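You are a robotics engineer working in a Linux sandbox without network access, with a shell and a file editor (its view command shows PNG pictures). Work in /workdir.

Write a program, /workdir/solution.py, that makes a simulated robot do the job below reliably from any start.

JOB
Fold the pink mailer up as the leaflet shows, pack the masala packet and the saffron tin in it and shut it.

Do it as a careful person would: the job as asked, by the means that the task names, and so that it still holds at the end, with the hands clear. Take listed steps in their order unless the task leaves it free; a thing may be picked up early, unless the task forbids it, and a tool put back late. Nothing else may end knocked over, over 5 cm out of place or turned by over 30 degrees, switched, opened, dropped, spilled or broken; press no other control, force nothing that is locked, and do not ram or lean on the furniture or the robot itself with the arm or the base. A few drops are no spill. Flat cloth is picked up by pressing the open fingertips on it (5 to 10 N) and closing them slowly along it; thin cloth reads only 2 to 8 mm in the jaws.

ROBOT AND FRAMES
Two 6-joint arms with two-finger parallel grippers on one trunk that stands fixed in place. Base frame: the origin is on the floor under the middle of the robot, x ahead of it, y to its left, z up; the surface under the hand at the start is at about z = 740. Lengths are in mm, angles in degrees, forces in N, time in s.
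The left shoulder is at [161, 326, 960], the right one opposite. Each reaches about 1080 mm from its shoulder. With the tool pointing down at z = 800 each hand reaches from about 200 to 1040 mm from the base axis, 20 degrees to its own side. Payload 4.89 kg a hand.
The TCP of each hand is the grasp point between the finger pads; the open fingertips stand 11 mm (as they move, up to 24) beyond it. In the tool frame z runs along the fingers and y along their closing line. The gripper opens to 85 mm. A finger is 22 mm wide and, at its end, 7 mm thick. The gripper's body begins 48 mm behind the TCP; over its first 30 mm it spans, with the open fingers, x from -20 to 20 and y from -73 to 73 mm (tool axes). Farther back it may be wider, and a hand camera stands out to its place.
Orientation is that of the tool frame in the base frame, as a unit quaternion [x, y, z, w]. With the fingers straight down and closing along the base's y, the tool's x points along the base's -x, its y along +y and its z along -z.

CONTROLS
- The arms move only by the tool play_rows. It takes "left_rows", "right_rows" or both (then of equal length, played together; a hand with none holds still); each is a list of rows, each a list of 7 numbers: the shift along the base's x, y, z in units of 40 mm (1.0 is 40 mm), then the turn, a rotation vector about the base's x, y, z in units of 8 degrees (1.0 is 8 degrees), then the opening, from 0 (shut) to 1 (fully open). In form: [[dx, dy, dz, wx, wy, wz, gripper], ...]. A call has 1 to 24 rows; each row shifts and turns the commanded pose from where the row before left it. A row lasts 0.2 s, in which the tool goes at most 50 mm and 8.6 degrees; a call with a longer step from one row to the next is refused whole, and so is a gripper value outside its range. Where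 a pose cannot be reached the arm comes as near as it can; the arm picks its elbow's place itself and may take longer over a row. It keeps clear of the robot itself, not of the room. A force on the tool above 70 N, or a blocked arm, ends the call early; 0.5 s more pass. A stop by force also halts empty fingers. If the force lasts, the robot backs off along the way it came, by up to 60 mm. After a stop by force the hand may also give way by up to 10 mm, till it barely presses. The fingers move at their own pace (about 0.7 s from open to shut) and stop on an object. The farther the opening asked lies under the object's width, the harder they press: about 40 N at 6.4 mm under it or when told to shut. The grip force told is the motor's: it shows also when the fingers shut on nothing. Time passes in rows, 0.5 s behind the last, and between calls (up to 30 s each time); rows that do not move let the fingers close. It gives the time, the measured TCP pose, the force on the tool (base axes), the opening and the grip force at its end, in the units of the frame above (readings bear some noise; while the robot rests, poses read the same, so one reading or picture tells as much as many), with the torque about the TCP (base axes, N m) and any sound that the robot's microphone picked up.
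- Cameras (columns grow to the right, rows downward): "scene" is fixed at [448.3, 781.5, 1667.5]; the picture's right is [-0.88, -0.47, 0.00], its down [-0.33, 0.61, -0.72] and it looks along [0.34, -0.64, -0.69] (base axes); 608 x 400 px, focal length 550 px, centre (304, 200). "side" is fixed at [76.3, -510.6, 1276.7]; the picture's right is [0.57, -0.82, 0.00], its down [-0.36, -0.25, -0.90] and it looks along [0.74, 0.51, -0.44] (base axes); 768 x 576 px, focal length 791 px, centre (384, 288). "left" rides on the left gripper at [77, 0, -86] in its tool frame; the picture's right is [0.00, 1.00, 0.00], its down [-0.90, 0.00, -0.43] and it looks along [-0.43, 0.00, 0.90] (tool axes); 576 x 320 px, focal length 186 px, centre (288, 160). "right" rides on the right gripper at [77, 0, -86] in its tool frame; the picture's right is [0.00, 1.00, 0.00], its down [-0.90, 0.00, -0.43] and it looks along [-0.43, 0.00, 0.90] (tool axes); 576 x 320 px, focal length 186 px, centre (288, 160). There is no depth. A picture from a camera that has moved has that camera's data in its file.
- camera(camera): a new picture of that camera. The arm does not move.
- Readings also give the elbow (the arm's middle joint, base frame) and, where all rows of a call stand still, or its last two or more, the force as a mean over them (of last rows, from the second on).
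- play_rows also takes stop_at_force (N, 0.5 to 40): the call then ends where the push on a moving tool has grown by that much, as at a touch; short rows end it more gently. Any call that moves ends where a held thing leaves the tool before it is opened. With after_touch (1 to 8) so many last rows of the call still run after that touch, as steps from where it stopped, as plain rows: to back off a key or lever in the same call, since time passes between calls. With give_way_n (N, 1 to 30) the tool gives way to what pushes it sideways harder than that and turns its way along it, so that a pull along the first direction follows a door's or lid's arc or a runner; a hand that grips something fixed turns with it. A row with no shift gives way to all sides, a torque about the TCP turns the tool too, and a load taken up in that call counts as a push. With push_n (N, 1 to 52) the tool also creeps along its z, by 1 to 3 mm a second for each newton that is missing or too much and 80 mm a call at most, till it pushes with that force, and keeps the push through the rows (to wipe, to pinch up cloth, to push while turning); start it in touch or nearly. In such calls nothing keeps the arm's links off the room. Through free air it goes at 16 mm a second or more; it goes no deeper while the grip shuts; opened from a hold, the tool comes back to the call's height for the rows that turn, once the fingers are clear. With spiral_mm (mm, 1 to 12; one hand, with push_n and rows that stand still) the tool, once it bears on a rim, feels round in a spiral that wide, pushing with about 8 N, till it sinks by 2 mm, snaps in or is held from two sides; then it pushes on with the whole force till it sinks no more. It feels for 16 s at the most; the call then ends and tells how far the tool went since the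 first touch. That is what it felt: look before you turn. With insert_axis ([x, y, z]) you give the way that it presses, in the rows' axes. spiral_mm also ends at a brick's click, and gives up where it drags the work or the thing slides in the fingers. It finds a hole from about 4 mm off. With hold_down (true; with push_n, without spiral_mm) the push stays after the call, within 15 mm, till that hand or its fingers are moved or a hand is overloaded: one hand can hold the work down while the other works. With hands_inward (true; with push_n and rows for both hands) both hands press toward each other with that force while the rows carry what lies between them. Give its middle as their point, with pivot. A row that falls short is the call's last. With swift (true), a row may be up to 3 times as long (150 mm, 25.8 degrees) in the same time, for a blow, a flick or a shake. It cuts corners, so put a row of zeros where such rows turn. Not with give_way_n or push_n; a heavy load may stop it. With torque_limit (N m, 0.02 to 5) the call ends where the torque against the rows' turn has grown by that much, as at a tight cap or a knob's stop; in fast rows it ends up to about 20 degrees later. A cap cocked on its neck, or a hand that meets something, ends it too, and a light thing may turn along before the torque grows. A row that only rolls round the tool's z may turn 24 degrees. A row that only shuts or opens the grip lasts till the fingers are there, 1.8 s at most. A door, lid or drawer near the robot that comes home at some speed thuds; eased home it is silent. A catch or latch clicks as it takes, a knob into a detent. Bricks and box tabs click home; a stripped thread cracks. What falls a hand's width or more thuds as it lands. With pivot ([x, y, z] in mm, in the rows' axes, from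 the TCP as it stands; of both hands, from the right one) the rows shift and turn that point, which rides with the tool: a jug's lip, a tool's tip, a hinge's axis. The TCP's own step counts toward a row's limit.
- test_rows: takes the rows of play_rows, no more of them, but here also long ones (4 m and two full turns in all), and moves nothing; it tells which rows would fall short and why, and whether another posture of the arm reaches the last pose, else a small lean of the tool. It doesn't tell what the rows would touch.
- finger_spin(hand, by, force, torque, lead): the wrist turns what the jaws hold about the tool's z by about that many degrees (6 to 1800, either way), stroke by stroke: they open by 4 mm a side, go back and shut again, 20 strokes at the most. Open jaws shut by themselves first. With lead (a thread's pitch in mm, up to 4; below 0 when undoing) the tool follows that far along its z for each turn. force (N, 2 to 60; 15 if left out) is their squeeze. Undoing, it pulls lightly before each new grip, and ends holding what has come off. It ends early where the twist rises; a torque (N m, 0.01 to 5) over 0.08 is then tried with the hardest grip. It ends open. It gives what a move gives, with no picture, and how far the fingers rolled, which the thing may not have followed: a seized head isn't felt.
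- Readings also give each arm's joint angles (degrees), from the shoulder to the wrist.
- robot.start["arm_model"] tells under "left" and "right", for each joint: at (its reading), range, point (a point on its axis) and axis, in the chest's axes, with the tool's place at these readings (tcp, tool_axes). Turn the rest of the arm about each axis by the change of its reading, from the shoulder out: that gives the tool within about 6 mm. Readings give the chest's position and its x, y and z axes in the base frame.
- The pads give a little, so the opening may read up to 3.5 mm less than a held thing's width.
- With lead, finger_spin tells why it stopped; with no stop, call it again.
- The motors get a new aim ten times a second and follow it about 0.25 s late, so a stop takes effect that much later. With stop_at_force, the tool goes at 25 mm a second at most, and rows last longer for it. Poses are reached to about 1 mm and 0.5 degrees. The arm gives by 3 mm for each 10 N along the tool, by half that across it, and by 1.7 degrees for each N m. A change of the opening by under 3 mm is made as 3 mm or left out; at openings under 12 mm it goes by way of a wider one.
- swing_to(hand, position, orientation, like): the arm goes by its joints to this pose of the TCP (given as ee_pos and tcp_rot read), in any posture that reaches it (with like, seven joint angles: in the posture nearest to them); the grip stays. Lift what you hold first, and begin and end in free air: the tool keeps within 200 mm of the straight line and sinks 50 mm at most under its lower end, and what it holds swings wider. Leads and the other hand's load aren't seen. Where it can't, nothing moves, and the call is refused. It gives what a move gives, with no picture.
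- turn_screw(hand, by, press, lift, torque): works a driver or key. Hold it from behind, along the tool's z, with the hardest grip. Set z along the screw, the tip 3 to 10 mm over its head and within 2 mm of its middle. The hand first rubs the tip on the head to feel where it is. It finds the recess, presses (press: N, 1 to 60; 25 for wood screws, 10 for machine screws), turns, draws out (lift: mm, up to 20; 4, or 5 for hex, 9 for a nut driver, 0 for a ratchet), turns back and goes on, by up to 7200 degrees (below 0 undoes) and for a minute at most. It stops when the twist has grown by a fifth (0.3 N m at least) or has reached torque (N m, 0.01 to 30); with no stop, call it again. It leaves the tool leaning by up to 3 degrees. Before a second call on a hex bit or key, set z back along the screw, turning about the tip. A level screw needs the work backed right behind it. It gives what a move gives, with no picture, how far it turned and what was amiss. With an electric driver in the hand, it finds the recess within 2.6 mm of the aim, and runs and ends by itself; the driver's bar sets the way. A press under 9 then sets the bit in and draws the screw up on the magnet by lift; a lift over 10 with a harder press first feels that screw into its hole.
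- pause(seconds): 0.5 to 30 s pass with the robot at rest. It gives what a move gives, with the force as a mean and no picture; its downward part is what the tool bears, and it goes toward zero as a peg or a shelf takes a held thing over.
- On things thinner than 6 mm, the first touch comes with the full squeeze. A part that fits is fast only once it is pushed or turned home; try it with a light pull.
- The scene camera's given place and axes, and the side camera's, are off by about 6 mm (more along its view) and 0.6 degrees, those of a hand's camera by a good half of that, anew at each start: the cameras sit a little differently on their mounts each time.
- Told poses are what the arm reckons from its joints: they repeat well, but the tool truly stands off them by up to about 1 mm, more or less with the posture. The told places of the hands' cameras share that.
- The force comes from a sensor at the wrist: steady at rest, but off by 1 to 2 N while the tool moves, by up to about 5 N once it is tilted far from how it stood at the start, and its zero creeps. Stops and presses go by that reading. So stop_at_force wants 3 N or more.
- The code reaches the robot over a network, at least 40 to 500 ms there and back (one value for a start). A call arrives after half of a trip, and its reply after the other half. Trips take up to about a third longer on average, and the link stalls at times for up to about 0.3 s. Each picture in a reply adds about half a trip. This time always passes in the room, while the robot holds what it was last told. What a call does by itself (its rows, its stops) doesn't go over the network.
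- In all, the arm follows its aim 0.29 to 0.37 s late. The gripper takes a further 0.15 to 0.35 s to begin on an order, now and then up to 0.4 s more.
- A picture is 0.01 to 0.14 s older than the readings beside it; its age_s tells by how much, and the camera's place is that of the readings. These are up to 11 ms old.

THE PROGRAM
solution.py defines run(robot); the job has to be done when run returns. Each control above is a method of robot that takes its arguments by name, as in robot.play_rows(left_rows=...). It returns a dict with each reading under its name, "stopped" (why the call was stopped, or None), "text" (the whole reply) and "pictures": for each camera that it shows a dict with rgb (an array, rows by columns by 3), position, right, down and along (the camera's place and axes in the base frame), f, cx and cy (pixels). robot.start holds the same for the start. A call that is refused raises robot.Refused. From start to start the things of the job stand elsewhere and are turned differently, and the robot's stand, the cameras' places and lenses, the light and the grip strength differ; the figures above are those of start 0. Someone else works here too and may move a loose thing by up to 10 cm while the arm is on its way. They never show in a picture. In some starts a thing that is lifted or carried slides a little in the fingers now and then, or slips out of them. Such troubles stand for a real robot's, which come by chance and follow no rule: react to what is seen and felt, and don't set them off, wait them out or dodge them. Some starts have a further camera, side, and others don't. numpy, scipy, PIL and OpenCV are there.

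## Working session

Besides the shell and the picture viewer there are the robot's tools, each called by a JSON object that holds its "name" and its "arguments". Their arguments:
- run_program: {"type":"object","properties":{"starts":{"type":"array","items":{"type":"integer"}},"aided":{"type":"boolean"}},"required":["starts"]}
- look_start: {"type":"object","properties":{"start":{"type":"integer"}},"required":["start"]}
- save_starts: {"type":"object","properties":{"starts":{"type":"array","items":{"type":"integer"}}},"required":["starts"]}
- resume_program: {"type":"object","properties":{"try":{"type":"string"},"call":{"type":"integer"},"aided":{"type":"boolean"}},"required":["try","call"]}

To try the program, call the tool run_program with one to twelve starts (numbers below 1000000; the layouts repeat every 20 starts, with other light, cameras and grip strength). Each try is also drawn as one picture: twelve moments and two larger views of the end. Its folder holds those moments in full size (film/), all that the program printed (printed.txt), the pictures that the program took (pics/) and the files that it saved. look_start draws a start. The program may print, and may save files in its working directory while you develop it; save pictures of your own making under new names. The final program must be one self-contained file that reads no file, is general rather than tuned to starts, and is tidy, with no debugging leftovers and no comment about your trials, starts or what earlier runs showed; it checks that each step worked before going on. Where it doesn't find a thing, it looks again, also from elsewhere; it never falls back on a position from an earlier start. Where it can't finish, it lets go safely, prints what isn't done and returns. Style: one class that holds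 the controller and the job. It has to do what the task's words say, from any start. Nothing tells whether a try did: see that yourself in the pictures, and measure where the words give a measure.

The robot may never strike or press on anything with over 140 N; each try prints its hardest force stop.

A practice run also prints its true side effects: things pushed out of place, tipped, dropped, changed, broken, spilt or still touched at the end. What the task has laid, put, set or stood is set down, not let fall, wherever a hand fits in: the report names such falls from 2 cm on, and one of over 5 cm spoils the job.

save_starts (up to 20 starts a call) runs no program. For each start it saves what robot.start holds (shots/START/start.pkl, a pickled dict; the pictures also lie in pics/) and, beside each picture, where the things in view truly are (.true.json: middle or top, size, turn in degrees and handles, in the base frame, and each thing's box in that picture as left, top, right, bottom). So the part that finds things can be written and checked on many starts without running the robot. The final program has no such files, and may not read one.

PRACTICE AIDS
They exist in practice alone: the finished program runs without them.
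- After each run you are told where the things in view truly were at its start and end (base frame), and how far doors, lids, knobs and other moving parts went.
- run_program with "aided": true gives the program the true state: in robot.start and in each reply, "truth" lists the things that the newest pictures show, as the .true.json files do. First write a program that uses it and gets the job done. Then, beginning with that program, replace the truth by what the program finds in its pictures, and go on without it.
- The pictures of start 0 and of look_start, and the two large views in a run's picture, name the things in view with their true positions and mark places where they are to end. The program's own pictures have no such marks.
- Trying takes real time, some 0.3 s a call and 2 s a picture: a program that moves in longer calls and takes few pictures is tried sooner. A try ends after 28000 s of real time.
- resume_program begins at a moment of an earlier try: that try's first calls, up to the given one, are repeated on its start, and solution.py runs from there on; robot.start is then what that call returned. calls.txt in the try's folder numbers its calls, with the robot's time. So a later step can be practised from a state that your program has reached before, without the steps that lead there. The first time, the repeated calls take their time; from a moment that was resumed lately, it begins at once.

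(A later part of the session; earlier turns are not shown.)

```bash
cd /workdir && wc -l job.py && sed -n 1,420p job.py
```

```text
1148 job.py
"""Fold the pink mailer, pack the masala packet and the saffron tin in it, and shut it.

Mailer points are (u, v, z): u along the box to the robot's right, v toward the lid, z above the table.
The blank is laid with its front wall and the front of its side flaps over the table's edge, where a finger gets under them.
"""
import re
from contextlib import suppress

import cv2
import numpy as np
from numpy.linalg import norm
from scipy.spatial.transform import Rotation as Rot

HAND = {-1: "left", 1: "right"}
HANDS = tuple(HAND.values())
PACKET, TIN = "masala packet", "saffron tin"
TABLE = 740.0
CARD = 3.0
ITEM_HEIGHT = 19.0
GRIP_HEIGHT = 4.5
SQUEEZE = 43.0
DOWN, FRONT = (0, 0, -1), (0, -1, 0)
MIDDLE = np.array([0.0, 70.0, 0.0])
TRUNK_ROOM = 642.0
INSET = 70.0
OVERSHOOT = 1.3
SLIP = 0.45
WRIST_REACH = 885.0
ASTRIDE = 46.0
SET_DOWN = {TIN: (15, 20), PACKET: (-19, 4.5)}
PACKED = {TIN: (42, 20), PACKET: (-19, 3)}
MOUNT_ERROR = {"left": (3, 3, 4, 0.3, 0.3, 0.3), "right": (3, 3, 4, 0.3, 0.3, 0.3),
               "scene": (5, 5, 8, 0.5, 0.5, 0.5), "side": (5, 5, 8, 0.5, 0.5, 0.5)}
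TUCKED = {"lid": 68, "tuck": 104, "left wing": 89, "right wing": 89}
DRAG_SPOTS = {"base": [(24, 0)], "front": [(50, -86)], "wall": [(191, -30), (191, 30)],
              "back": [(15, -25), (15, 25), (120, -30), (120, 30), (50, 86), (45, 145), (45, 195), (40, 252), (102, 178)]}


class Stuck(Exception):
    """A move ended early, or the fingers did not feel what they should."""


class Unfinished(Exception):
    """A step did not work in any of its tries."""


def sin(a):
    return np.sin(np.radians(a))


def cos(a):
    return np.cos(np.radians(a))


def unit(v):
    return np.asarray(v, float) / norm(v)


def about_z(a):
    return Rot.from_euler("z", a, degrees=True)


def turn_matrix(axis, angle):
    return cv2.Rodrigues(np.multiply(axis, np.radians(angle), dtype=float))[0]


def wrap(a, period=360):
    return (a + period / 2) % period - period / 2


def ramp(x, low, high):
    return np.clip((x - low) / (high - low), 0, 1)


def reach(opening):
    """How far the fingertips stand beyond the TCP."""
    return np.sqrt(57.5 ** 2 - (opening / 2 - 5.7) ** 2) - 33.0


def tool_pose(point, along=DOWN, camera=(-1, 0, 0), opening=0.0, toward=None, finger=None):
    """(TCP, rotation, opening) with the fingertips at a point: their middle, or one finger's, or the corner that lies toward a direction."""
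    z = unit(along)
    x = unit(camera - z * np.dot(camera, z))
    axes = np.column_stack([x, np.cross(z, x), z])
    tip, half = np.array([0.0, 0.0, reach(opening)]), 7.5
    if finger is not None:
        tip[1], half = np.sign(axes[:, 1] @ finger) * (opening / 2 + 3.75), 3.75
    if toward is not None:
        tip[:2] += np.clip(8 * unit(toward) @ axes[:, :2], -1, 1) * (11, half)
    return point - axes @ tip, Rot.from_matrix(axes), opening


def over(pose, height):
    return pose[0] + (0, 0, height), pose[1], pose[2]


def pressing(pose, force):
    """The pose to aim at, so that the yielding arm presses down at this one."""
    z = pose[1].apply((0, 0, 1))
    return pose[0] + force * (np.array([0, 0, -0.42]) - 0.15 * z * z[2]), pose[1], pose[2]


# ---- shapes

def die_cut():
    """The blank's panels: name -> (parent, a point of the crease, its axis, outline)."""
    def mirrored(half):
        return half + [(-u, v) for u, v in half[::-1]]

    def strip(near, far, near_half, far_half):
        return [(near, -near_half), (far, -far_half), (far, far_half), (near, near_half)]

    panels = {"base": (None, (0, 0), (1, 0), mirrored([(88, -54), (88, 54)])),
              "front": ("base", (0, -54), (-1, 0), mirrored([(85, -118), (85, -54)])),
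              "back": ("base", (0, 54), (1, 0), mirrored([(85, 54), (85, 119)])),
              "lid": ("back", (0, 119), (1, 0), mirrored([(77, 119), (77, 223.6)])),
              "tuck": ("lid", (0, 223.6), (1, 0), mirrored([(72.5, 223.6), (72.5, 262.5), (66.3, 275.3), (53, 281.5)]))}
    ear = [(85, 56.5), (134.3, 56.5), (134.3, 100.5), (108, 115.5), (85, 116.5)]
    wing = [(77, 121), (90, 123.4), (104, 131.5), (119.5, 147.3), (132.5, 167), (132.5, 196.5), (77, 217.3)]
    for side, hand in HAND.items():
        for name, parent, outline in (("front ear", "front", [(u, -v) for u, v in ear]), ("back ear", "back", ear),
                                      ("wall", "base", strip(88, 153.2, 55.5, 55.5)),
                                      ("rim", hand + " wall", strip(153.2, 160.1, 51, 51)),
                                      ("lining", hand + " rim", strip(160.1, 223.6, 51, 48.5)), ("wing", "lid", wing)):
            panels[f"{hand} {name}"] = parent, (side * outline[0][0], 0), (0, -side), [(side * u, v) for u, v in outline]
    return panels


PANELS = die_cut()
FLAT = dict.fromkeys(list(PANELS)[1:], 0.0)


def mailer_shape(state):
    """Each panel's outline in the middle of the card, with its normal. A tipped blank rests on its back wall and lid."""
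    level = turn_matrix((0, 0, 1), state["yaw"])
    tipped = level @ turn_matrix((-1, 0, 0), state["back"] * state["tipped"])
    frames, parts = {None: (tipped, (state["x"], state["y"], TABLE + CARD / 2) + (level - tipped)[:, 1] * 54)}, []
    for name, (parent, point, axis, outline) in PANELS.items():
        R, t = frames[parent]
        fold = R @ turn_matrix((*axis, 0), state.get(name, 0.0))
        frames[name] = fold, t + (R - fold)[:, :2] @ point
        parts.append((outline @ fold[:, :2].T + frames[name][1], fold[:, 2]))
    return parts


def on_blank(point):
    return any(cv2.pointPolygonTest(np.float32(outline), point[:2], True) > -2 for *_, outline in PANELS.values())


def item_shape(outline):
    """An upright prism. Its halo makes up for colours that spread or shrink in a picture."""
    prism = np.array([(u, v, z) for u, v in outline for z in (-ITEM_HEIGHT / 2, ITEM_HEIGHT / 2)])
    outward = prism / np.abs(prism).max(0) * (1, 1, 0.5)
    prism += (0, 0, ITEM_HEIGHT / 2)
    return lambda s: [((prism + s["halo"] * outward) @ turn_matrix((0, 0, 1), s["yaw"]).T + (s["x"], s["y"], s["z"]), np.zeros(3))]


SHAPES = {"mailer": mailer_shape, PACKET: item_shape([(u, v) for u in (-44, 44) for v in (-25, 25)]),
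          TIN: item_shape([(25 * cos(a), 25 * sin(a)) for a in range(0, 360, 15)])}


def well_placed(name, u, v, turn):
    """Whether an item in the box leaves room for the wings and the tuck, and the tin for the packet too."""
    if name == TIN:
        return 37 < u < 48 and v > -15
    across, along = abs(sin(turn)), abs(cos(turn))
    return abs(u) + 44 * across + 25 * along < 72 and v - 44 * along - 25 * across > -47


# ---- vision

def filled(mask):
    """The convex hulls of a mask's patches."""
    hulls = np.zeros(mask.shape, np.uint8)
    closed = cv2.morphologyEx(mask.astype(np.uint8), cv2.MORPH_CLOSE, np.ones((3, 3)))
    for contour in cv2.findContours(closed, cv2.RETR_EXTERNAL, cv2.CHAIN_APPROX_SIMPLE)[0]:
        cv2.fillConvexPoly(hulls, cv2.convexHull(contour), 1)
    return hulls.astype(np.float32)


def segment(rgb):
    """For each thing: where it shows, and where the picture can tell. Colours are judged against the table's wood."""
    log = np.log(cv2.GaussianBlur(rgb.astype(np.float32), (0, 0), 0.6) + 6)
    tone = np.dstack([log[..., 0] - log[..., 1], log[..., 2] - log[..., 1], log[..., 0]])
    wooden = ((tone > (0.03, -0.7, 4.2)) & (tone < (0.45, -0.27, 9))).all(2)
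    wood = np.median(tone[wooden], axis=0) if wooden.mean() > 0.02 else (0.17, -0.38, 5.1)
    red, blue, light = np.moveaxis(tone - wood, 2, 0).astype(np.float32)
    rosy, grey = (0.867 * red + 0.5 * blue) / 0.3, (0.867 * blue - 0.5 * red) / 0.38
    lit = ramp(light, -1.2, -0.9)
    tin = cv2.dilate(filled((rosy > 0.7) & (grey > 1.25)), np.ones((3, 3)))
    packet = filled(((rosy > 0.9) & (grey < -0.6)) | (blue < -0.3))
    rest = 1 - cv2.dilate(np.maximum(tin, packet), np.ones((3, 3)))
    pink = ramp(rosy, 0.2, 0.9) * ramp(grey, -0.4, -0.1) * ramp(light, -1.4, -1.1) * rest
    backdrop = ramp(rosy, 0.9, 0.2) * ramp(grey, 0.85, 0.7) * lit * rest
    plain = ramp(rosy, 0.5, 0.3) * lit * rest
    known = np.maximum(1 - rest, np.maximum(pink, backdrop))
    return {"mailer": (pink, pink + backdrop), PACKET: (packet, known), TIN: (tin, known),
            "table": (ramp(grey, 0.45, 0.1) * plain, plain)}


def make_view(camera, picture, reply):
    """A picture ready for fitting. The finger pads take on the colours round them, so nothing is known where they show."""
    view = {"camera": camera, "position": np.array(picture["position"], float), "f": picture["f"],
            "axes": np.array([picture[k] for k in ("right", "down", "along")], float).T, "centre": np.array([picture["cx"], picture["cy"]])}
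    clear = np.ones(picture["rgb"].shape[:2], np.float32)
    for hand in HANDS:
        opening = reply[hand + "_gripper_width"]
        for side in (-1, 1):
            pad = [(x, side * (opening / 2 + y), reach(opening) + z) for x in (-14, 14) for y in (-3, 12) for z in (-50, 3)]
            pad = Rot.from_quat(reply[hand + "_tcp_rot"]).apply(pad) + reply[hand + "_ee_pos"]
            if ((pad - view["position"]) @ view["axes"][:, 2]).min() > 15:
                cv2.fillConvexPoly(clear, cv2.convexHull(project(view, np.zeros(6), pad).astype(np.int32)), 0)
    view["seen"] = {thing: (shown * clear, known * clear) for thing, (shown, known) in segment(picture["rgb"]).items()}
    return view


def project(view, mount, points):
    """Pixels of base points, for a camera that is shifted and turned on its mount by so much."""
    p = ((points - view["position"]) @ view["axes"] - mount[:3]) @ cv2.Rodrigues(np.radians(mount[3:]))[0]
    return view["centre"] + view["f"] * p[..., :2] / np.maximum(p[..., 2:], 15)


def plan_view(thing, views, mounts, height, xs, ys):
    """On a level plane: how many views show a thing there, and how many can tell."""
    plane = np.dstack([*np.meshgrid(xs, ys, indexing="ij"), np.full((len(xs), len(ys)), height)])
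    total = np.zeros((2, len(xs), len(ys)), np.float32)
    for view in views:
        pixels = (project(view, mounts[view["camera"]], plane) - 0.5).astype(np.float32)
        total += [cv2.remap(m, pixels, None, cv2.INTER_LINEAR) for m in view["seen"][thing]]
    return total


def windows(thing, views, mounts, state, grain, margin):
    """The parts of the views round a thing, with pixels of about that grain."""
    points, found = np.vstack([p for p, _ in SHAPES[thing](state)]), []
    for view in views:
        per_mm = view["f"] / norm(points.mean(0) - view["position"])
        pixels, size = project(view, mounts[view["camera"]], points), view["seen"][thing][0].shape[::-1]
        low = np.clip(pixels.min(0) - margin * per_mm, 0, size).astype(int)
        high = np.clip(pixels.max(0) + margin * per_mm, 0, size).astype(int)
        cells = ((high - low) / max(1.0, grain * per_mm)).astype(int)
        if cells.min() > 3:
            shown, known = (cv2.resize(m[low[1]:high[1], low[0]:high[0]], tuple(cells), interpolation=cv2.INTER_AREA)
                            for m in view["seen"][thing])
            found.append({**view, "low": low, "zoom": cells / (high - low), "shown": shown, "known": known})
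    return found


def corners(window, mount, parts):
    """Where the corners of the parts' near faces lie in a window."""
    faces = np.vstack([p + n * CARD / 2 * np.sign((window["position"] - p[0]) @ n) for p, n in parts])
    return (project(window, mount, faces) - window["low"]) * window["zoom"] - 0.5


def silhouette(window, pixels, parts):
    """The parts drawn into a window, and the pairs of corners that bound each of them."""
    rows, columns = window["shown"].shape
    canvas, sides, first = np.zeros((4 * rows, 4 * columns), np.uint8), [], 0
    for points, _ in parts:
        hull = first + cv2.convexHull(pixels[first:first + len(points)].astype(np.float32), returnPoints=False).ravel()
        cv2.fillConvexPoly(canvas, (pixels[hull] * 64 + 24).round().astype(np.int32), 255, shift=4)
        sides += zip(hull, np.roll(hull, -1))
        first += len(points)
    return cv2.resize(canvas, (columns, rows), interpolation=cv2.INTER_AREA) / np.float32(255), np.array(sides)


def agreement(thing, cut, mounts, state):
    """Overlap of a thing's silhouettes with what the windows show, from 0 to 1."""
    parts, both, either = SHAPES[thing](state), 0.0, 10.0
    for window in cut:
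        drawn = silhouette(window, corners(window, mounts[window["camera"]], parts), parts)[0] * window["known"]
        both, either = both + np.minimum(drawn, window["shown"]).sum(), either + np.maximum(drawn, window["shown"]).sum()
    return both / either


def match(views, mounts, mailer):
    return agreement("mailer", windows("mailer", views, mounts, mailer, 3, 15), mounts, mailer)


def outline_errors(window, pixels, moves, parts):
    """Along a silhouette: how far it sticks out of what the window shows, how each move changes that, and how sure it is."""
    drawn, sides = silhouette(window, pixels, parts)
    span = pixels[sides[:, 1]] - pixels[sides[:, 0]]
    length = norm(span, axis=1) + 1e-9
    count = np.ceil(np.minimum(length, 600) / 2).astype(int)
    side = np.repeat(np.arange(len(sides)), count)
    share = np.concatenate([(np.arange(n) + 0.5) / n for n in count])[:, None]
    points, moves = (p[..., sides[side, 0], :] * (1 - share) + p[..., sides[side, 1], :] * share for p in (pixels, moves))
    outward = (span[:, ::-1] * (1, -1) / length[:, None])[side]
    across = (points[:, None] + np.arange(-2.5, 3)[:, None] * outward[:, None]).astype(np.float32)
    drawn, shown, known = (cv2.remap(m, across, None, cv2.INTER_LINEAR) for m in (drawn, window["shown"], window["known"]))
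    sure = (drawn[:, 4] < 0.2) * ramp(known[:, 1:5].mean(1), 0.4, 1.0) * (length / count)[side]
    return (drawn * known - shown).sum(1), (moves * outward).sum(2), sure


def fit(thing, views, mounts, guess, spread, grains=(8, 4, 2, 1), loose=()):
    """Fit a thing's silhouettes to the views. spread tells how far each value may be off; the loose cameras' mounts are fitted too."""
    sigma = np.concatenate([list(spread.values()), *(MOUNT_ERROR[c] for c in loose)])
    prior = np.concatenate([[guess[name] for name in spread], np.zeros(6 * len(loose))])
    x = np.concatenate([prior[:len(spread)], *(mounts[c] for c in loose)])

    def unpack(values):
        return {**guess, **dict(zip(spread, values))}, {**mounts, **dict(zip(loose, values[len(spread):].reshape(-1, 6)))}

    for grain in grains:
        cut = windows(thing, views, unpack(x)[1], unpack(x)[0], grain, 15 + 5 * grain)
        for _ in range(8):
            trials = [(SHAPES[thing](state), cameras) for state, cameras in map(unpack, [x, *(x + 0.01 * np.eye(len(x)))])]
            H, g = np.diag(sigma ** -2.0), (x - prior) / sigma ** 2
            for window in cut:
                pixels = np.array([corners(window, cameras[window["camera"]], parts) for parts, cameras in trials])
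                error, J, sure = outline_errors(window, pixels[0], (pixels[1:] - pixels[0]) / 0.01, trials[0][0])
                weighted = J * (0.2 * sure / (1 + error ** 2))
                H, g = H + weighted @ J.T, g + weighted @ error
            change = -np.linalg.solve(H, g)
            x = x + change
            if np.abs(change).max() < 0.1 * grain:
                break
    return unpack(x)


def search_blank(views, mounts):
    """The flat blank anywhere on the table, with the share of it that was seen."""
    xs, ys = np.arange(200, 1400, 6.0), np.arange(-800, 800, 6.0)
    shown, known = plan_view("mailer", views, mounts, TABLE + CARD, xs, ys)
    votes, found = (2 * shown - known) / np.maximum(known, 1), []
    for yaw in np.arange(-180.0, 180, 5):
        stencil = np.zeros((101, 101), np.float32)
        for outline, _ in mailer_shape({"x": 0, "y": 0, "yaw": yaw, "tipped": 0, **FLAT}):
            cv2.fillConvexPoly(stencil, (outline[:, 1::-1] / 6 + 50).round().astype(np.int32), 1)
        score = cv2.matchTemplate(votes, stencil, cv2.TM_CCORR) / stencil.sum()
        i, j = np.unravel_index(score.argmax(), score.shape)
        found.append(({"x": xs[i + 50], "y": ys[j + 50], "yaw": yaw, "tipped": 0, **FLAT}, score[i, j]))
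    return max(found, key=lambda f: f[1])


def search_mailer(views, mounts, expected, doubts):
    """The partly folded mailer near where it is expected, trying all angles for the creases in doubt."""
    cut = windows("mailer", views, mounts, expected, 6, 110)

    def best(state, options, margin):
        score, other = max(((agreement("mailer", cut, mounts, {**state, **o}), i) for i, o in enumerate(options)))
        return {**state, **options[other]} if score > agreement("mailer", cut, mounts, state) + margin else state

    def refined(state):
        spread = {"x": 10, "y": 10, "yaw": 6, **{c: 10 if c in doubts or state[c] > 10 and c in ("front", "back") else 3 for c in FLAT}}
        return fit("mailer", views, mounts, state, spread)[0]

    def reconsidered(state):
        for crease in doubts:
            poises = (0, 1) if crease == "back" and state["front"] < 30 else (state["tipped"],)
            state = best(state, [{crease: angle, "tipped": poise} for angle in range(0, 91, 10) for poise in poises], 0.006)
        return state

    shifts = [{"x": expected["x"] + dx, "y": expected["y"] + dy} for dx in range(-100, 101, 20) for dy in range(-100, 101, 20)]
    found = [refined(reconsidered(s)) for s in (expected, refined(best(expected, shifts, 0.03)))]
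    return max(found, key=lambda s: agreement("mailer", cut, mounts, s))


def search_item(name, views, mounts, floor=TABLE):
    """An item lying on that floor, or None."""
    xs, ys = np.arange(400, 1300, 4.0), np.arange(-800, 800, 4.0)
    shown, known = plan_view(name, views, mounts, floor + 12, xs, ys)
    score = cv2.blur(shown / (known + 0.3), (9, 9))
    i, j = np.unravel_index(score.argmax(), score.shape)
    guess = {"x": xs[i], "y": ys[j], "z": floor, "yaw": 0.0, "halo": 0.0}
    cut = windows(name, views, mounts, guess, 2, 40)
    guess = max(({**guess, "yaw": yaw} for yaw in range(0, 180, 15)), key=lambda s: agreement(name, cut, mounts, s))
    state = fit(name, views, mounts, guess, {"x": 10, "y": 10, "yaw": 20, "halo": 1.5}, (4, 2, 1))[0]
    return state if score[i, j] > 0.3 and agreement(name, cut, mounts, state) > 0.4 else None


def table_edge(views, mounts):
    """The x at which the table top begins."""
    xs = np.arange(400, 900, 1.0)
    shown, known = plan_view("table", views, mounts, TABLE, xs, np.arange(-400, 400, 4.0)).sum(2)
    rise = np.convolve(shown / (known + 1), np.repeat((1, -1), 30), "valid")
    return xs[rise.argmax()] + 29.5


class Job:
    def __init__(self, robot):
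        self.robot, self.reply = robot, robot.start
        self.aim = {}
        for hand in HANDS:
            self.sync(hand, min(85.0, self.opening(hand)))
        self.shoulder = {hand: np.array(robot.start["arm_model"][hand]["point"][0][:2]) for hand in HANDS}
        self.mounts = {camera: np.zeros(6) for camera in robot.start["pictures"]}
        self.fixed_cameras = [camera for camera in self.mounts if camera not in HANDS]
        self.views, self.mailer, self.edge = [], None, None
        self.expected = {}
        self.clicks = 0

    # ---- motion

    def opening(self, hand):
        return self.reply[hand + "_gripper_width"]

    def tips(self, hand):
        return self.reply[hand + "_ee_pos"] + Rot.from_quat(self.reply[hand + "_tcp_rot"]).apply((0, 0, reach(self.opening(hand))))

    def sync(self, hand, opening):
        self.aim[hand] = np.array(self.reply[hand + "_ee_pos"], float), Rot.from_quat(self.reply[hand + "_tcp_rot"]), opening

    def subdivide(self, goals, step):
        """Both hands' poses, row by row, on the way through these goals."""
        path, last = [], self.aim
        for goal in goals:
            goal = {**last, **goal}
            legs = {h: (goal[h][0] - last[h][0], (goal[h][1] * last[h][1].inv()).as_rotvec()) for h in HANDS}
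            n = int(np.ceil(max(max(norm(d) / step, np.degrees(norm(w)) / 8, 0.01) for d, w in legs.values())))
            path += [{h: (last[h][0] + d * k / n, Rot.from_rotvec(w * k / n) * last[h][1], goal[h][2]) for h, (d, w) in legs.items()}
                     for k in range(1, n + 1)]
            last = goal
        return path

    def move(self, ways, step=45.0, rest=0, carrying=False, **options):
        """Move the hands together through their poses. False if an awaited touch or a lost load ended the move."""
        ways = {h: w if isinstance(w, list) else [w] for h, w in ways.items()}
        goals = [{h: w[min(i, len(w) - 1)] for h, w in ways.items()} for i in range(max(map(len, ways.values())))]
```

```bash
cd /workdir && sed -n 420,800p job.py
```

```text
        goals = [{h: w[min(i, len(w) - 1)] for h, w in ways.items()} for i in range(max(map(len, ways.values())))]
        path, hands = self.subdivide(goals + goals[-1:] * rest, step), tuple(ways)
        while path:
            part = path[:24]
            rows = {h + "_rows": [[*((b[h][0] - a[h][0]) / 40).tolist(), *((b[h][1] * a[h][1].inv()).as_rotvec(degrees=True) / 8).tolist(),
                                   float(b[h][2] / 85)] for a, b in zip([self.aim] + part, part)] for h in hands}
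            self.reply = self.robot.play_rows(**rows, **options)
            self.clicks += self.reply["text"].count("click")
            why = self.reply["stopped"] or "".join(re.findall(r".*out of reach.*", self.reply["text"]))
            if not why:
                self.aim, path = dict(part[-1]), path[24:]
                continue
            row = re.search(r"row (\d+)", why)
            path = path[min(int(row.group(1)) if row else len(part), len(part)) - 1:]
            for hand in HANDS:
                self.sync(hand, path[0][hand][2])
            if "was asked" in why or carrying and "left the tool" in why:
                return False
            if "left the tool" not in why:
                raise Stuck(why)
            path, hands = self.subdivide(path, 45.0), HANDS
        return True

    def grip(self, hand, opening, rest=2):
        self.move({hand: (*self.aim[hand][:2], opening)}, rest=rest)

    def expect_between(self, hand, low, high, what):
        if not low < self.opening(hand) < high:
            raise Stuck(f"the {hand} hand does not hold {what}")

    def world(self, point):
        return (self.mailer["x"], self.mailer["y"], TABLE) + about_z(self.mailer["yaw"]).apply(point)

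    def local(self, point):
        return about_z(-self.mailer["yaw"]).apply(point - self.world((0, 0, 0)))

    def spot_of(self, item):
        return self.local(np.array([item["x"], item["y"], TABLE]))[:2]

    def pose(self, point, along=DOWN, camera=FRONT, opening=0.0, **contact):
        """tool_pose in the mailer's axes."""
        p, R, _ = tool_pose(np.asarray(point, float), along, camera, opening, **contact)
        return self.world(p), about_z(self.mailer["yaw"]) * R, opening

    def shifted(self, pose, by):
        return pose[0] + about_z(self.mailer["yaw"]).apply(by), pose[1], pose[2]

    def pin(self, u, v, lean=0.0, pitch=0.0):
        """Shut fingertips on the card at (u, v), the hand leaning outward and toward the robot."""
        return self.pose((u, v, CARD), (-np.sign(u) * sin(lean), cos(lean) * sin(pitch), -cos(lean) * cos(pitch)), toward=DOWN)

    def press(self, spots, force):
        """From just above them, land gently on these spots and press on them."""
        self.move({hand: [over(spot, 3), over(spot, 1), pressing(spot, force)] for hand, spot in spots.items()}, step=10, rest=1)

    def hold(self, hand, spot, force=20.0, height=25):
        self.move({hand: over(spot, height)})
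        self.press({hand: spot}, force)
        self.confirm()

    def lift(self, hand, height):
        self.move({hand: [over(self.aim[hand], 14), over(self.aim[hand], height)]})

    def vantage(self, hand, away=0.0):
        out = 1 if hand == "left" else -1
        heading = np.array([cos(30 + away / 4), -out * sin(30 + away / 4), 0])
        return tool_pose(np.array([self.edge - 50 + away, out * (160 + away), TABLE + 210 + away / 2]), sin(35) * heading + (0, 0, -cos(35)), -heading)

    def back_off(self):
        """Set down what a hand carries, let go of the card, and lift the hands clear of it."""
        low = [hand for hand in HANDS if self.tips(hand)[2] < TABLE + 190]
        for hand in low:
            with suppress(Stuck):
                if self.has_item(hand):
                    self.move({hand: over(self.aim[hand], TABLE - self.tips(hand)[2])}, step=10, stop_at_force=4)
                if self.opening(hand) > 1.5:
                    self.grip(hand, np.clip(self.opening(hand) + 10, 55, 85))
        for hand in low:
            with suppress(Stuck):
                p, R, opening = self.aim[hand]
                self.move({hand: (p - R.apply((0, 0, 70)), R, opening)}, step=20)
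            with suppress(Stuck):
                self.move({hand: over(self.aim[hand], max(0.0, TABLE + 200 - self.tips(hand)[2]))}, step=20)

    # ---- looking

    def snap(self, cameras):
        self.views = [make_view(camera, self.robot.camera(camera=camera)["pictures"][camera], self.reply) for camera in cameras]
        return self.views

    def view_of(self, camera):
        return [view for view in self.views if view["camera"] == camera]

    def survey(self):
        """Find the blank and the table's edge. Seen with the wrists turned three ways, the blank also calibrates the cameras."""
        self.mounts = {camera: np.zeros(6) for camera in self.mounts}
        first = self.snap(self.mounts)
        blank, share = search_blank(first, self.mounts)
        for x, y in ([(blank["x"], blank["y"])] if share > 0.5 else []) + [(760, 0), (740, 180), (740, -180)]:
            overhead = []
            for outward, height in ((1, 250), (0, 250), (-1, 120)):
                self.move({hand: tool_pose(np.array([np.clip(x, 720, 770), np.clip(y, -120, 120) - 160 * side, TABLE + height]),
                                           camera=(abs(outward) - 1, -side * outward, 0)) for side, hand in HAND.items()}, rest=2)
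                overhead += self.snap(HANDS)
            blank, share = search_blank(first + overhead, self.mounts)
            self.edge = table_edge(overhead[:2], self.mounts)
            self.move({hand: self.vantage(hand) for hand in HANDS}, rest=2)
            if share > 0.6:
                views = overhead + self.snap(self.mounts)
                self.mailer, self.mounts = fit("mailer", views, self.mounts, blank, {"x": 20, "y": 20, "yaw": 8}, loose=tuple(self.mounts))
                self.edge, self.views = table_edge(overhead[:2], self.mounts), views
                return min(match(views[i:i + 2], self.mounts, self.mailer) for i in range(0, 8, 2)) > 0.9
        return False

    def look(self, hands=HANDS):
        """Stand back and measure the mailer's place and creases, starting from the angles that the last moves should have left."""
        for away in (0, 60, 120):
            self.move({hand: self.vantage(hand, away) for hand in hands}, rest=2)
            views = self.snap([*hands, *self.fixed_cameras])
            guess = {**self.mailer, **self.expected}
            if max(guess[crease] for crease in FLAT) < 8:
                state = fit("mailer", views, self.mounts, search_blank(views, self.mounts)[0], {"x": 20, "y": 20, "yaw": 8})[0]
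            else:
                state = search_mailer(views, self.mounts, guess, [c for c in self.expected if c in FLAT])
            if match(views, self.mounts, state) > 0.75:
                self.mailer, self.expected = state, {}
                return
        raise Unfinished("the mailer is not to be seen")

    def moved(self):
        """Whether new pictures, from where the hands are, show the mailer away from its known place."""
        views = self.snap(self.mounts)
        state = fit("mailer", views, self.mounts, self.mailer, {"x": 30, "y": 30, "yaw": 10}, (8, 4, 2))[0]
        cut = windows("mailer", views, self.mounts, self.mailer, 4, 30)
        before, after = (agreement("mailer", cut, self.mounts, s) for s in (self.mailer, state))
        shift = np.hypot(state["x"] - self.mailer["x"], state["y"] - self.mailer["y"]) + 2 * abs(state["yaw"] - self.mailer["yaw"])
        return before < 0.6 or shift > 9 and after > before + 0.03

    def confirm(self):
        if self.moved():
            raise Stuck("the mailer has been moved")

    def approach(self, ways):
        self.move(ways, rest=2)
        self.confirm()

    def find_item(self, name):
        """Where an item lies on the table, from the last pictures or from new ones."""
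        found = search_item(name, self.views, self.mounts)
        for away in (0, 120, 200):
            if found is None:
                self.move({hand: self.vantage(hand, away) for hand in HANDS}, rest=2)
                found = search_item(name, self.snap(self.mounts), self.mounts)
        if found is None:
            raise Unfinished(f"the {name} is not to be seen")
        return found

    # ---- carrying the items

    def jaws(self, point, yaw, opening, lean=(0, 0, 0)):
        """Jaws round an item whose underside has its middle at this point; they close across the direction yaw."""
        heading = np.array([cos(yaw), sin(yaw), 0])
        return tool_pose(np.add(point, (0, 0, GRIP_HEIGHT + 25 * norm(lean))), sin(15) * heading + (0, 0, -cos(15)) + lean, -heading, opening)

    def grasp_pose(self, name, hand, item):
        """The pose and heading in which to take an item; the hand leans out as far as its arm's reach asks."""
        point = np.array([item["x"], item["y"], item["z"]])
        outward = unit([*(point[:2] - self.shoulder[hand]), 0])
        yaw = wrap(item["yaw"], 180) if name == PACKET else np.degrees(np.arctan2(outward[1], outward[0]))
        for lean in np.arange(0, 0.7, 0.05):
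            pose = self.jaws(point, yaw, 80, lean * outward)
            if norm(pose[1].apply((0, 0, -238))[:2] + pose[0][:2] - self.shoulder[hand]) < WRIST_REACH:
                break
        return pose, yaw, lean

    def pick(self, name, hand, item):
        """Take an item, aiming by a last look from just above it. Gives its heading in the jaws, or None if it was missed."""
        for _ in range(4):
            pose, yaw, _ = self.grasp_pose(name, hand, item)
            self.approach({hand: over(pose, 55)})
            item = search_item(name, self.view_of(hand), self.mounts)
            if item is None:
                return None
            seen, heading, _ = self.grasp_pose(name, hand, item)
            if norm(seen[0] - pose[0]) < 20 and abs(heading - yaw) < 15:
                break
        else:
            return None
        self.move({hand: over(seen, 22)})
        if not self.move({hand: seen}, step=5, stop_at_force=8):
            return None
        self.grip(hand, SQUEEZE, 3)
        return heading if self.has_item(hand) else None

    def has_item(self, hand):
        return self.aim[hand][2] == SQUEEZE and 45 < self.opening(hand) < 56

    def carry(self, hand, way):
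        """Whether the item is still in the jaws at the end of this way."""
        return self.move({hand: way}, step=25, rest=2, carrying=True) and self.has_item(hand)

    def set_down(self, hand, pose, opening):
        """Lower the held item until it touches, and let go of it, unless it stops too high to be on the floor."""
        self.move({hand: over(pose, -4)}, step=10, stop_at_force=4)
        if self.has_item(hand) and self.tips(hand)[2] > TABLE + CARD + ITEM_HEIGHT + 2:
            return False
        self.grip(hand, opening)
        self.move({hand: over(self.aim[hand], 30)})
        return True

    def put_back(self, hand, way):
        """Take the item back along the way that it came."""
        if self.carry(hand, way[:0:-1]):
            self.set_down(hand, way[0], 70)

    def withdraw(self, hand):
        """From an item's place back toward the vantage, round the outside of the mailer."""
        if self.aim[hand][2] == SQUEEZE:
            self.grip(hand, min(85.0, self.opening(hand) + 10))
        self.move({hand: [over(self.aim[hand], TABLE + 150 - self.tips(hand)[2]), self.vantage(hand, 90)]})

    def free_spot(self, out, item, lane):
        """The bare place nearest to an item that lies beside the mailer's lane and in easy reach."""
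        xs, ys = self.edge + np.arange(0, 400, 5.0), out * (lane + np.arange(-50, 300, 5.0))
        shown, _ = plan_view("table", self.views, self.mounts, TABLE, xs, ys)
        grid = np.dstack(np.meshgrid(xs, ys, indexing="ij"))
        bare = (shown > 0.5) | (norm(grid - (item["x"], item["y"]), axis=2) < 70)
        bare = cv2.erode(bare.astype(np.uint8), np.ones((25, 25)), borderValue=0) > 0
        usable = bare & (grid[..., 0] > self.edge + 90) & (norm(grid - self.shoulder[HAND[-out]], axis=2) < WRIST_REACH - 60)
        if not usable.any():
            raise Unfinished("there is no room beside the mailer")
        return np.array([*min(grid[usable], key=lambda p: norm(p - (item["x"], item["y"]))), TABLE])

    def make_room(self, name):
        """Set an item aside if it lies where the blank or the hands will pass, or at the end of the arm's reach."""
        item = self.find_item(name)
        middle = self.world(MIDDLE)[1]
        out = 1 if item["y"] > middle else -1
        hand, lane = HAND[-out], 300 + max(0, out * middle)
        if out * item["y"] > lane and not self.grasp_pose(name, hand, item)[2]:
            return True
        spot = self.free_spot(out, item, lane + 15)
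        self.move({hand: over(self.grasp_pose(name, hand, item)[0], 130)})
        heading = self.pick(name, hand, item)
        if heading is not None:
            turn = about_z(np.clip(heading, -30, 30) - heading)
            p, R, opening = self.aim[hand]
            goal = np.array([*(spot[:2] + turn.apply(p - self.tips(hand))[:2]), p[2]]), turn * R, opening
            taken = self.aim[hand]
            if self.carry(hand, [over(taken, 18), over(goal, 18)]) and not self.set_down(hand, goal, 70):
                self.put_back(hand, [taken, over(taken, 18), over(goal, 18)])
        self.withdraw(hand)
        self.look()
        return False

    def peek(self, hand, name):
        """An item's place in the open box and its turn from lying front to back, or None."""
        self.approach({hand: self.pose((0, 28, 200), (0, sin(10), -cos(10)), opening=60)})
        item = search_item(name, self.view_of(hand), self.mounts, TABLE + CARD)
        if item is None:
            return None
        u, v = self.spot_of(item)
        return (u, v, wrap(item["yaw"] - self.mailer["yaw"] - 90, 180)) if abs(u) < 80 and abs(v) < 54 else None

    def box_jaws(self, u, v):
        return self.jaws(self.world((u, v, CARD)), self.mailer["yaw"] + 90, SQUEEZE, about_z(self.mailer["yaw"]).apply((u / 380, 0, 0)))

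    def off_centre(self, name, hand):
        """How far toward the lid the held item's middle lies from the fingertips, by the last picture."""
        x, y, z = tips = self.tips(hand)
        guess = {"x": x, "y": y, "z": z - GRIP_HEIGHT, "yaw": self.mailer["yaw"] + 90, "halo": 0.0}
        item = fit(name, self.view_of(hand), self.mounts, guess, {"x": 8, "y": 3, "z": 8, "halo": 0.4}, (4, 2, 1))[0]
        return self.spot_of(item)[1] - self.local(tips)[1]

    def bring(self, name):
        """Carry an item from the table into the box: low as far as the box's side, then over the wall."""
        item = self.find_item(name)
        side = -1 if item["y"] > self.mailer["y"] else 1
        hand, (u, v) = HAND[side], SET_DOWN[name]
        across, along = self.spot_of(item)
        if abs(across) < 170 and abs(along) < 120:
            return self.drag(hand, (across, along), (side * 250, np.clip(along, -10, 10)))
        self.move({hand: [self.vantage(hand, 90), over(self.grasp_pose(name, hand, item)[0], 130)]})
        if self.pick(name, hand, item) is not None:
            beside = self.jaws(self.world((side * 220, -5, 0)), self.mailer["yaw"] + 90, SQUEEZE)
            way = [self.aim[hand], over(self.aim[hand], 18), over(beside, 18), over(beside, 90), over(self.box_jaws(u, -5), 87)]
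            if self.carry(hand, way[1:]):
                moved, offset = self.moved(), self.off_centre(name, hand)
                place = self.box_jaws(u, v - offset)
                if moved or abs(offset) > 12 or self.carry(hand, [over(place, 82)]) and not self.set_down(hand, place, 57):
                    self.put_back(hand, way)
        self.withdraw(hand)

    def steady(self, side):
        """The hand of this side presses on its wall's rim."""
        rim = self.pose((side * 93.5, -5, 66.6), (-side * sin(20), 0, -cos(20)), camera=(side, 0, 0))
        self.move({HAND[side]: [self.pose((side * 150, -80, 130), (-side, 1, -2), camera=(side, -1, 0)), self.shifted(rim, (side * 25, 0, 30))]})
        self.move({HAND[side]: over(rim, 12)}, step=15)
        self.press({HAND[side]: rim}, 14)

    def drag(self, hand, start, goal):
        """Slide an item in the box or beside it, the shut fingertips pressing on its top and the hand leaning away from the wall."""
        floor, lean = (CARD, 1 / 380) if abs(goal[0]) < 85 else (0, -1 / 600)
        first, last = (self.pose((u, v, floor + ITEM_HEIGHT), (u * lean, sin(15), -cos(15)), toward=DOWN) for u, v in (start, goal))
        self.move({hand: [over(first, 110), over(first, 20)]})
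        self.press({hand: first}, 8)
        self.move({hand: pressing(last, 8)}, step=6, rest=1)
        self.move({hand: [over(last, 10), over(last, 130)]})

    def pack(self, name, side):
        """Look into the box and do what is due. The open jaws fit only its middle, so the tin is set down there and slid aside."""
        self.fetch_box()
        lying = self.peek(HAND[side], name)
        packed = lying is not None and well_placed(name, *lying)
        if lying is None:
            self.look()
            self.bring(name)
        elif name == TIN and not packed:
            self.drag(HAND[side], lying[:2], PACKED[name])
        elif not packed:
            self.steady(-side)
            self.drag(HAND[side], lying[:2], PACKED[name])
            self.lift(HAND[-side], 100)
        self.look()
        return packed

    # ---- laying the blank at the table's edge

    def stroke(self, shift, turn):
        """Both hands' ways for a slide that shifts the blank's middle and turns it by so much, or None."""
        spots = np.array([(side * u, v, 0.0) for side, hand in HAND.items() for panel, points in DRAG_SPOTS.items() for u, v in points
                          if self.mailer.get(f"{hand} {panel}", self.mailer.get(panel, 0)) < 8])
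        shift, turn = shift * (OVERSHOOT + 3 / (1 + norm(shift))), OVERSHOOT * turn
        shares = np.linspace(0, 1, int(abs(turn) / 5) + 2)
        turns = [about_z(self.mailer["yaw"] + k * turn) for k in shares]
        tracks = np.array([self.world(MIDDLE) + k * shift + R.apply(spots - MIDDLE) for k, R in zip(shares, turns)])
        slips = SLIP * sum(R.inv().apply(leg) for R, leg in zip(turns, np.diff(tracks, axis=0)))
        borne = [all(map(on_blank, np.linspace(spot, spot + slip, 8))) for spot, slip in zip(spots, slips)]
        borne &= (tracks[..., 0].min(0) > self.edge + 22) & (tracks[..., 0].max(0) < self.edge + 330)
        left, right = (borne & (norm(tracks[..., :2] - self.shoulder[hand], axis=2).max(0) < WRIST_REACH) for hand in HANDS)
        gap = (tracks[:, :, None, 1] - tracks[:, None, :, 1]).min(0) * (left[:, None] & right[None])
        if gap.max() < 170:
            return None
        return {hand: [tool_pose(tracks[i, spot] + (0, 0, CARD), camera=about_z((k - 0.5) * turn).apply((-1, 0, 0))) for i, k in enumerate(shares)]
                for hand, spot in zip(HANDS, np.unravel_index(gap.argmax(), gap.shape))}

    def slide(self, ways):
        self.approach({h: [over(w[0], 130), over(w[0], 30)] for h, w in ways.items()})
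        self.press({h: w[0] for h, w in ways.items()}, 12)
        self.move({h: [pressing(p, 12) for p in w[1:]] for h, w in ways.items()}, step=14, rest=1)
        self.move({h: [over(w[-1], 8), over(w[-1], 130)] for h, w in ways.items()})

    def place(self, slack=1.0, nearest=TRUNK_ROOM):
        """Slide the blank, stroke by stroke, until it lies square with its base just inside the table's edge, but no nearer than this x."""
        x = self.edge + np.clip(nearest - self.edge, 20, 75)
        for _ in range(14):
            turn, middle = wrap(-90 - self.mailer["yaw"]), self.world(MIDDLE)
            if abs(self.mailer["x"] - x) + 3.5 * abs(turn) < 7 * slack and abs(self.mailer["y"]) < 25 * slack:
                return True
            home, centre = (x + MIDDLE[1], 0, TABLE) - middle, (self.edge + 140, 0, TABLE) - middle
            options = [(home, turn)] if abs(turn) < 50 else []
            options += [(centre, np.clip(turn, -90, 90)), (centre, 0)] if centre[0] > -35 else [(centre, 0)]
            ways = next(filter(None, (self.stroke(share * shift, share * by) for shift, by in options for share in (1, 0.75, 0.5, 0.3))), None)
            if ways is None:
                break
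            self.slide(ways)
            self.look()
        raise Stuck("the blank does not come to the table's edge")

    # ---- front and back wall

    def front_push(self, hinge_v, radius, angle, pitch=55.0):
        """The shut fingertips under the card that stands out toward the robot from this hinge."""
        out, normal = np.array([0, -cos(angle), sin(angle)]), np.array([0, sin(angle), cos(angle)])
        return self.pose((32, hinge_v, CARD / 2) + radius * out - CARD / 2 * normal, (0, sin(pitch), -cos(pitch)), toward=normal)

    def raise_back(self):
        """Hold the back wall down and tilt the base up against it: the crease then keeps the lid off the table."""
        self.place(1.5)
        way = [self.front_push(54, 158, a) for a in (-10, *range(0, 51, 5))]
        wait, spot = self.shifted(way[0], (0, -30, 0)), self.pin(-30, 84, 10)
```

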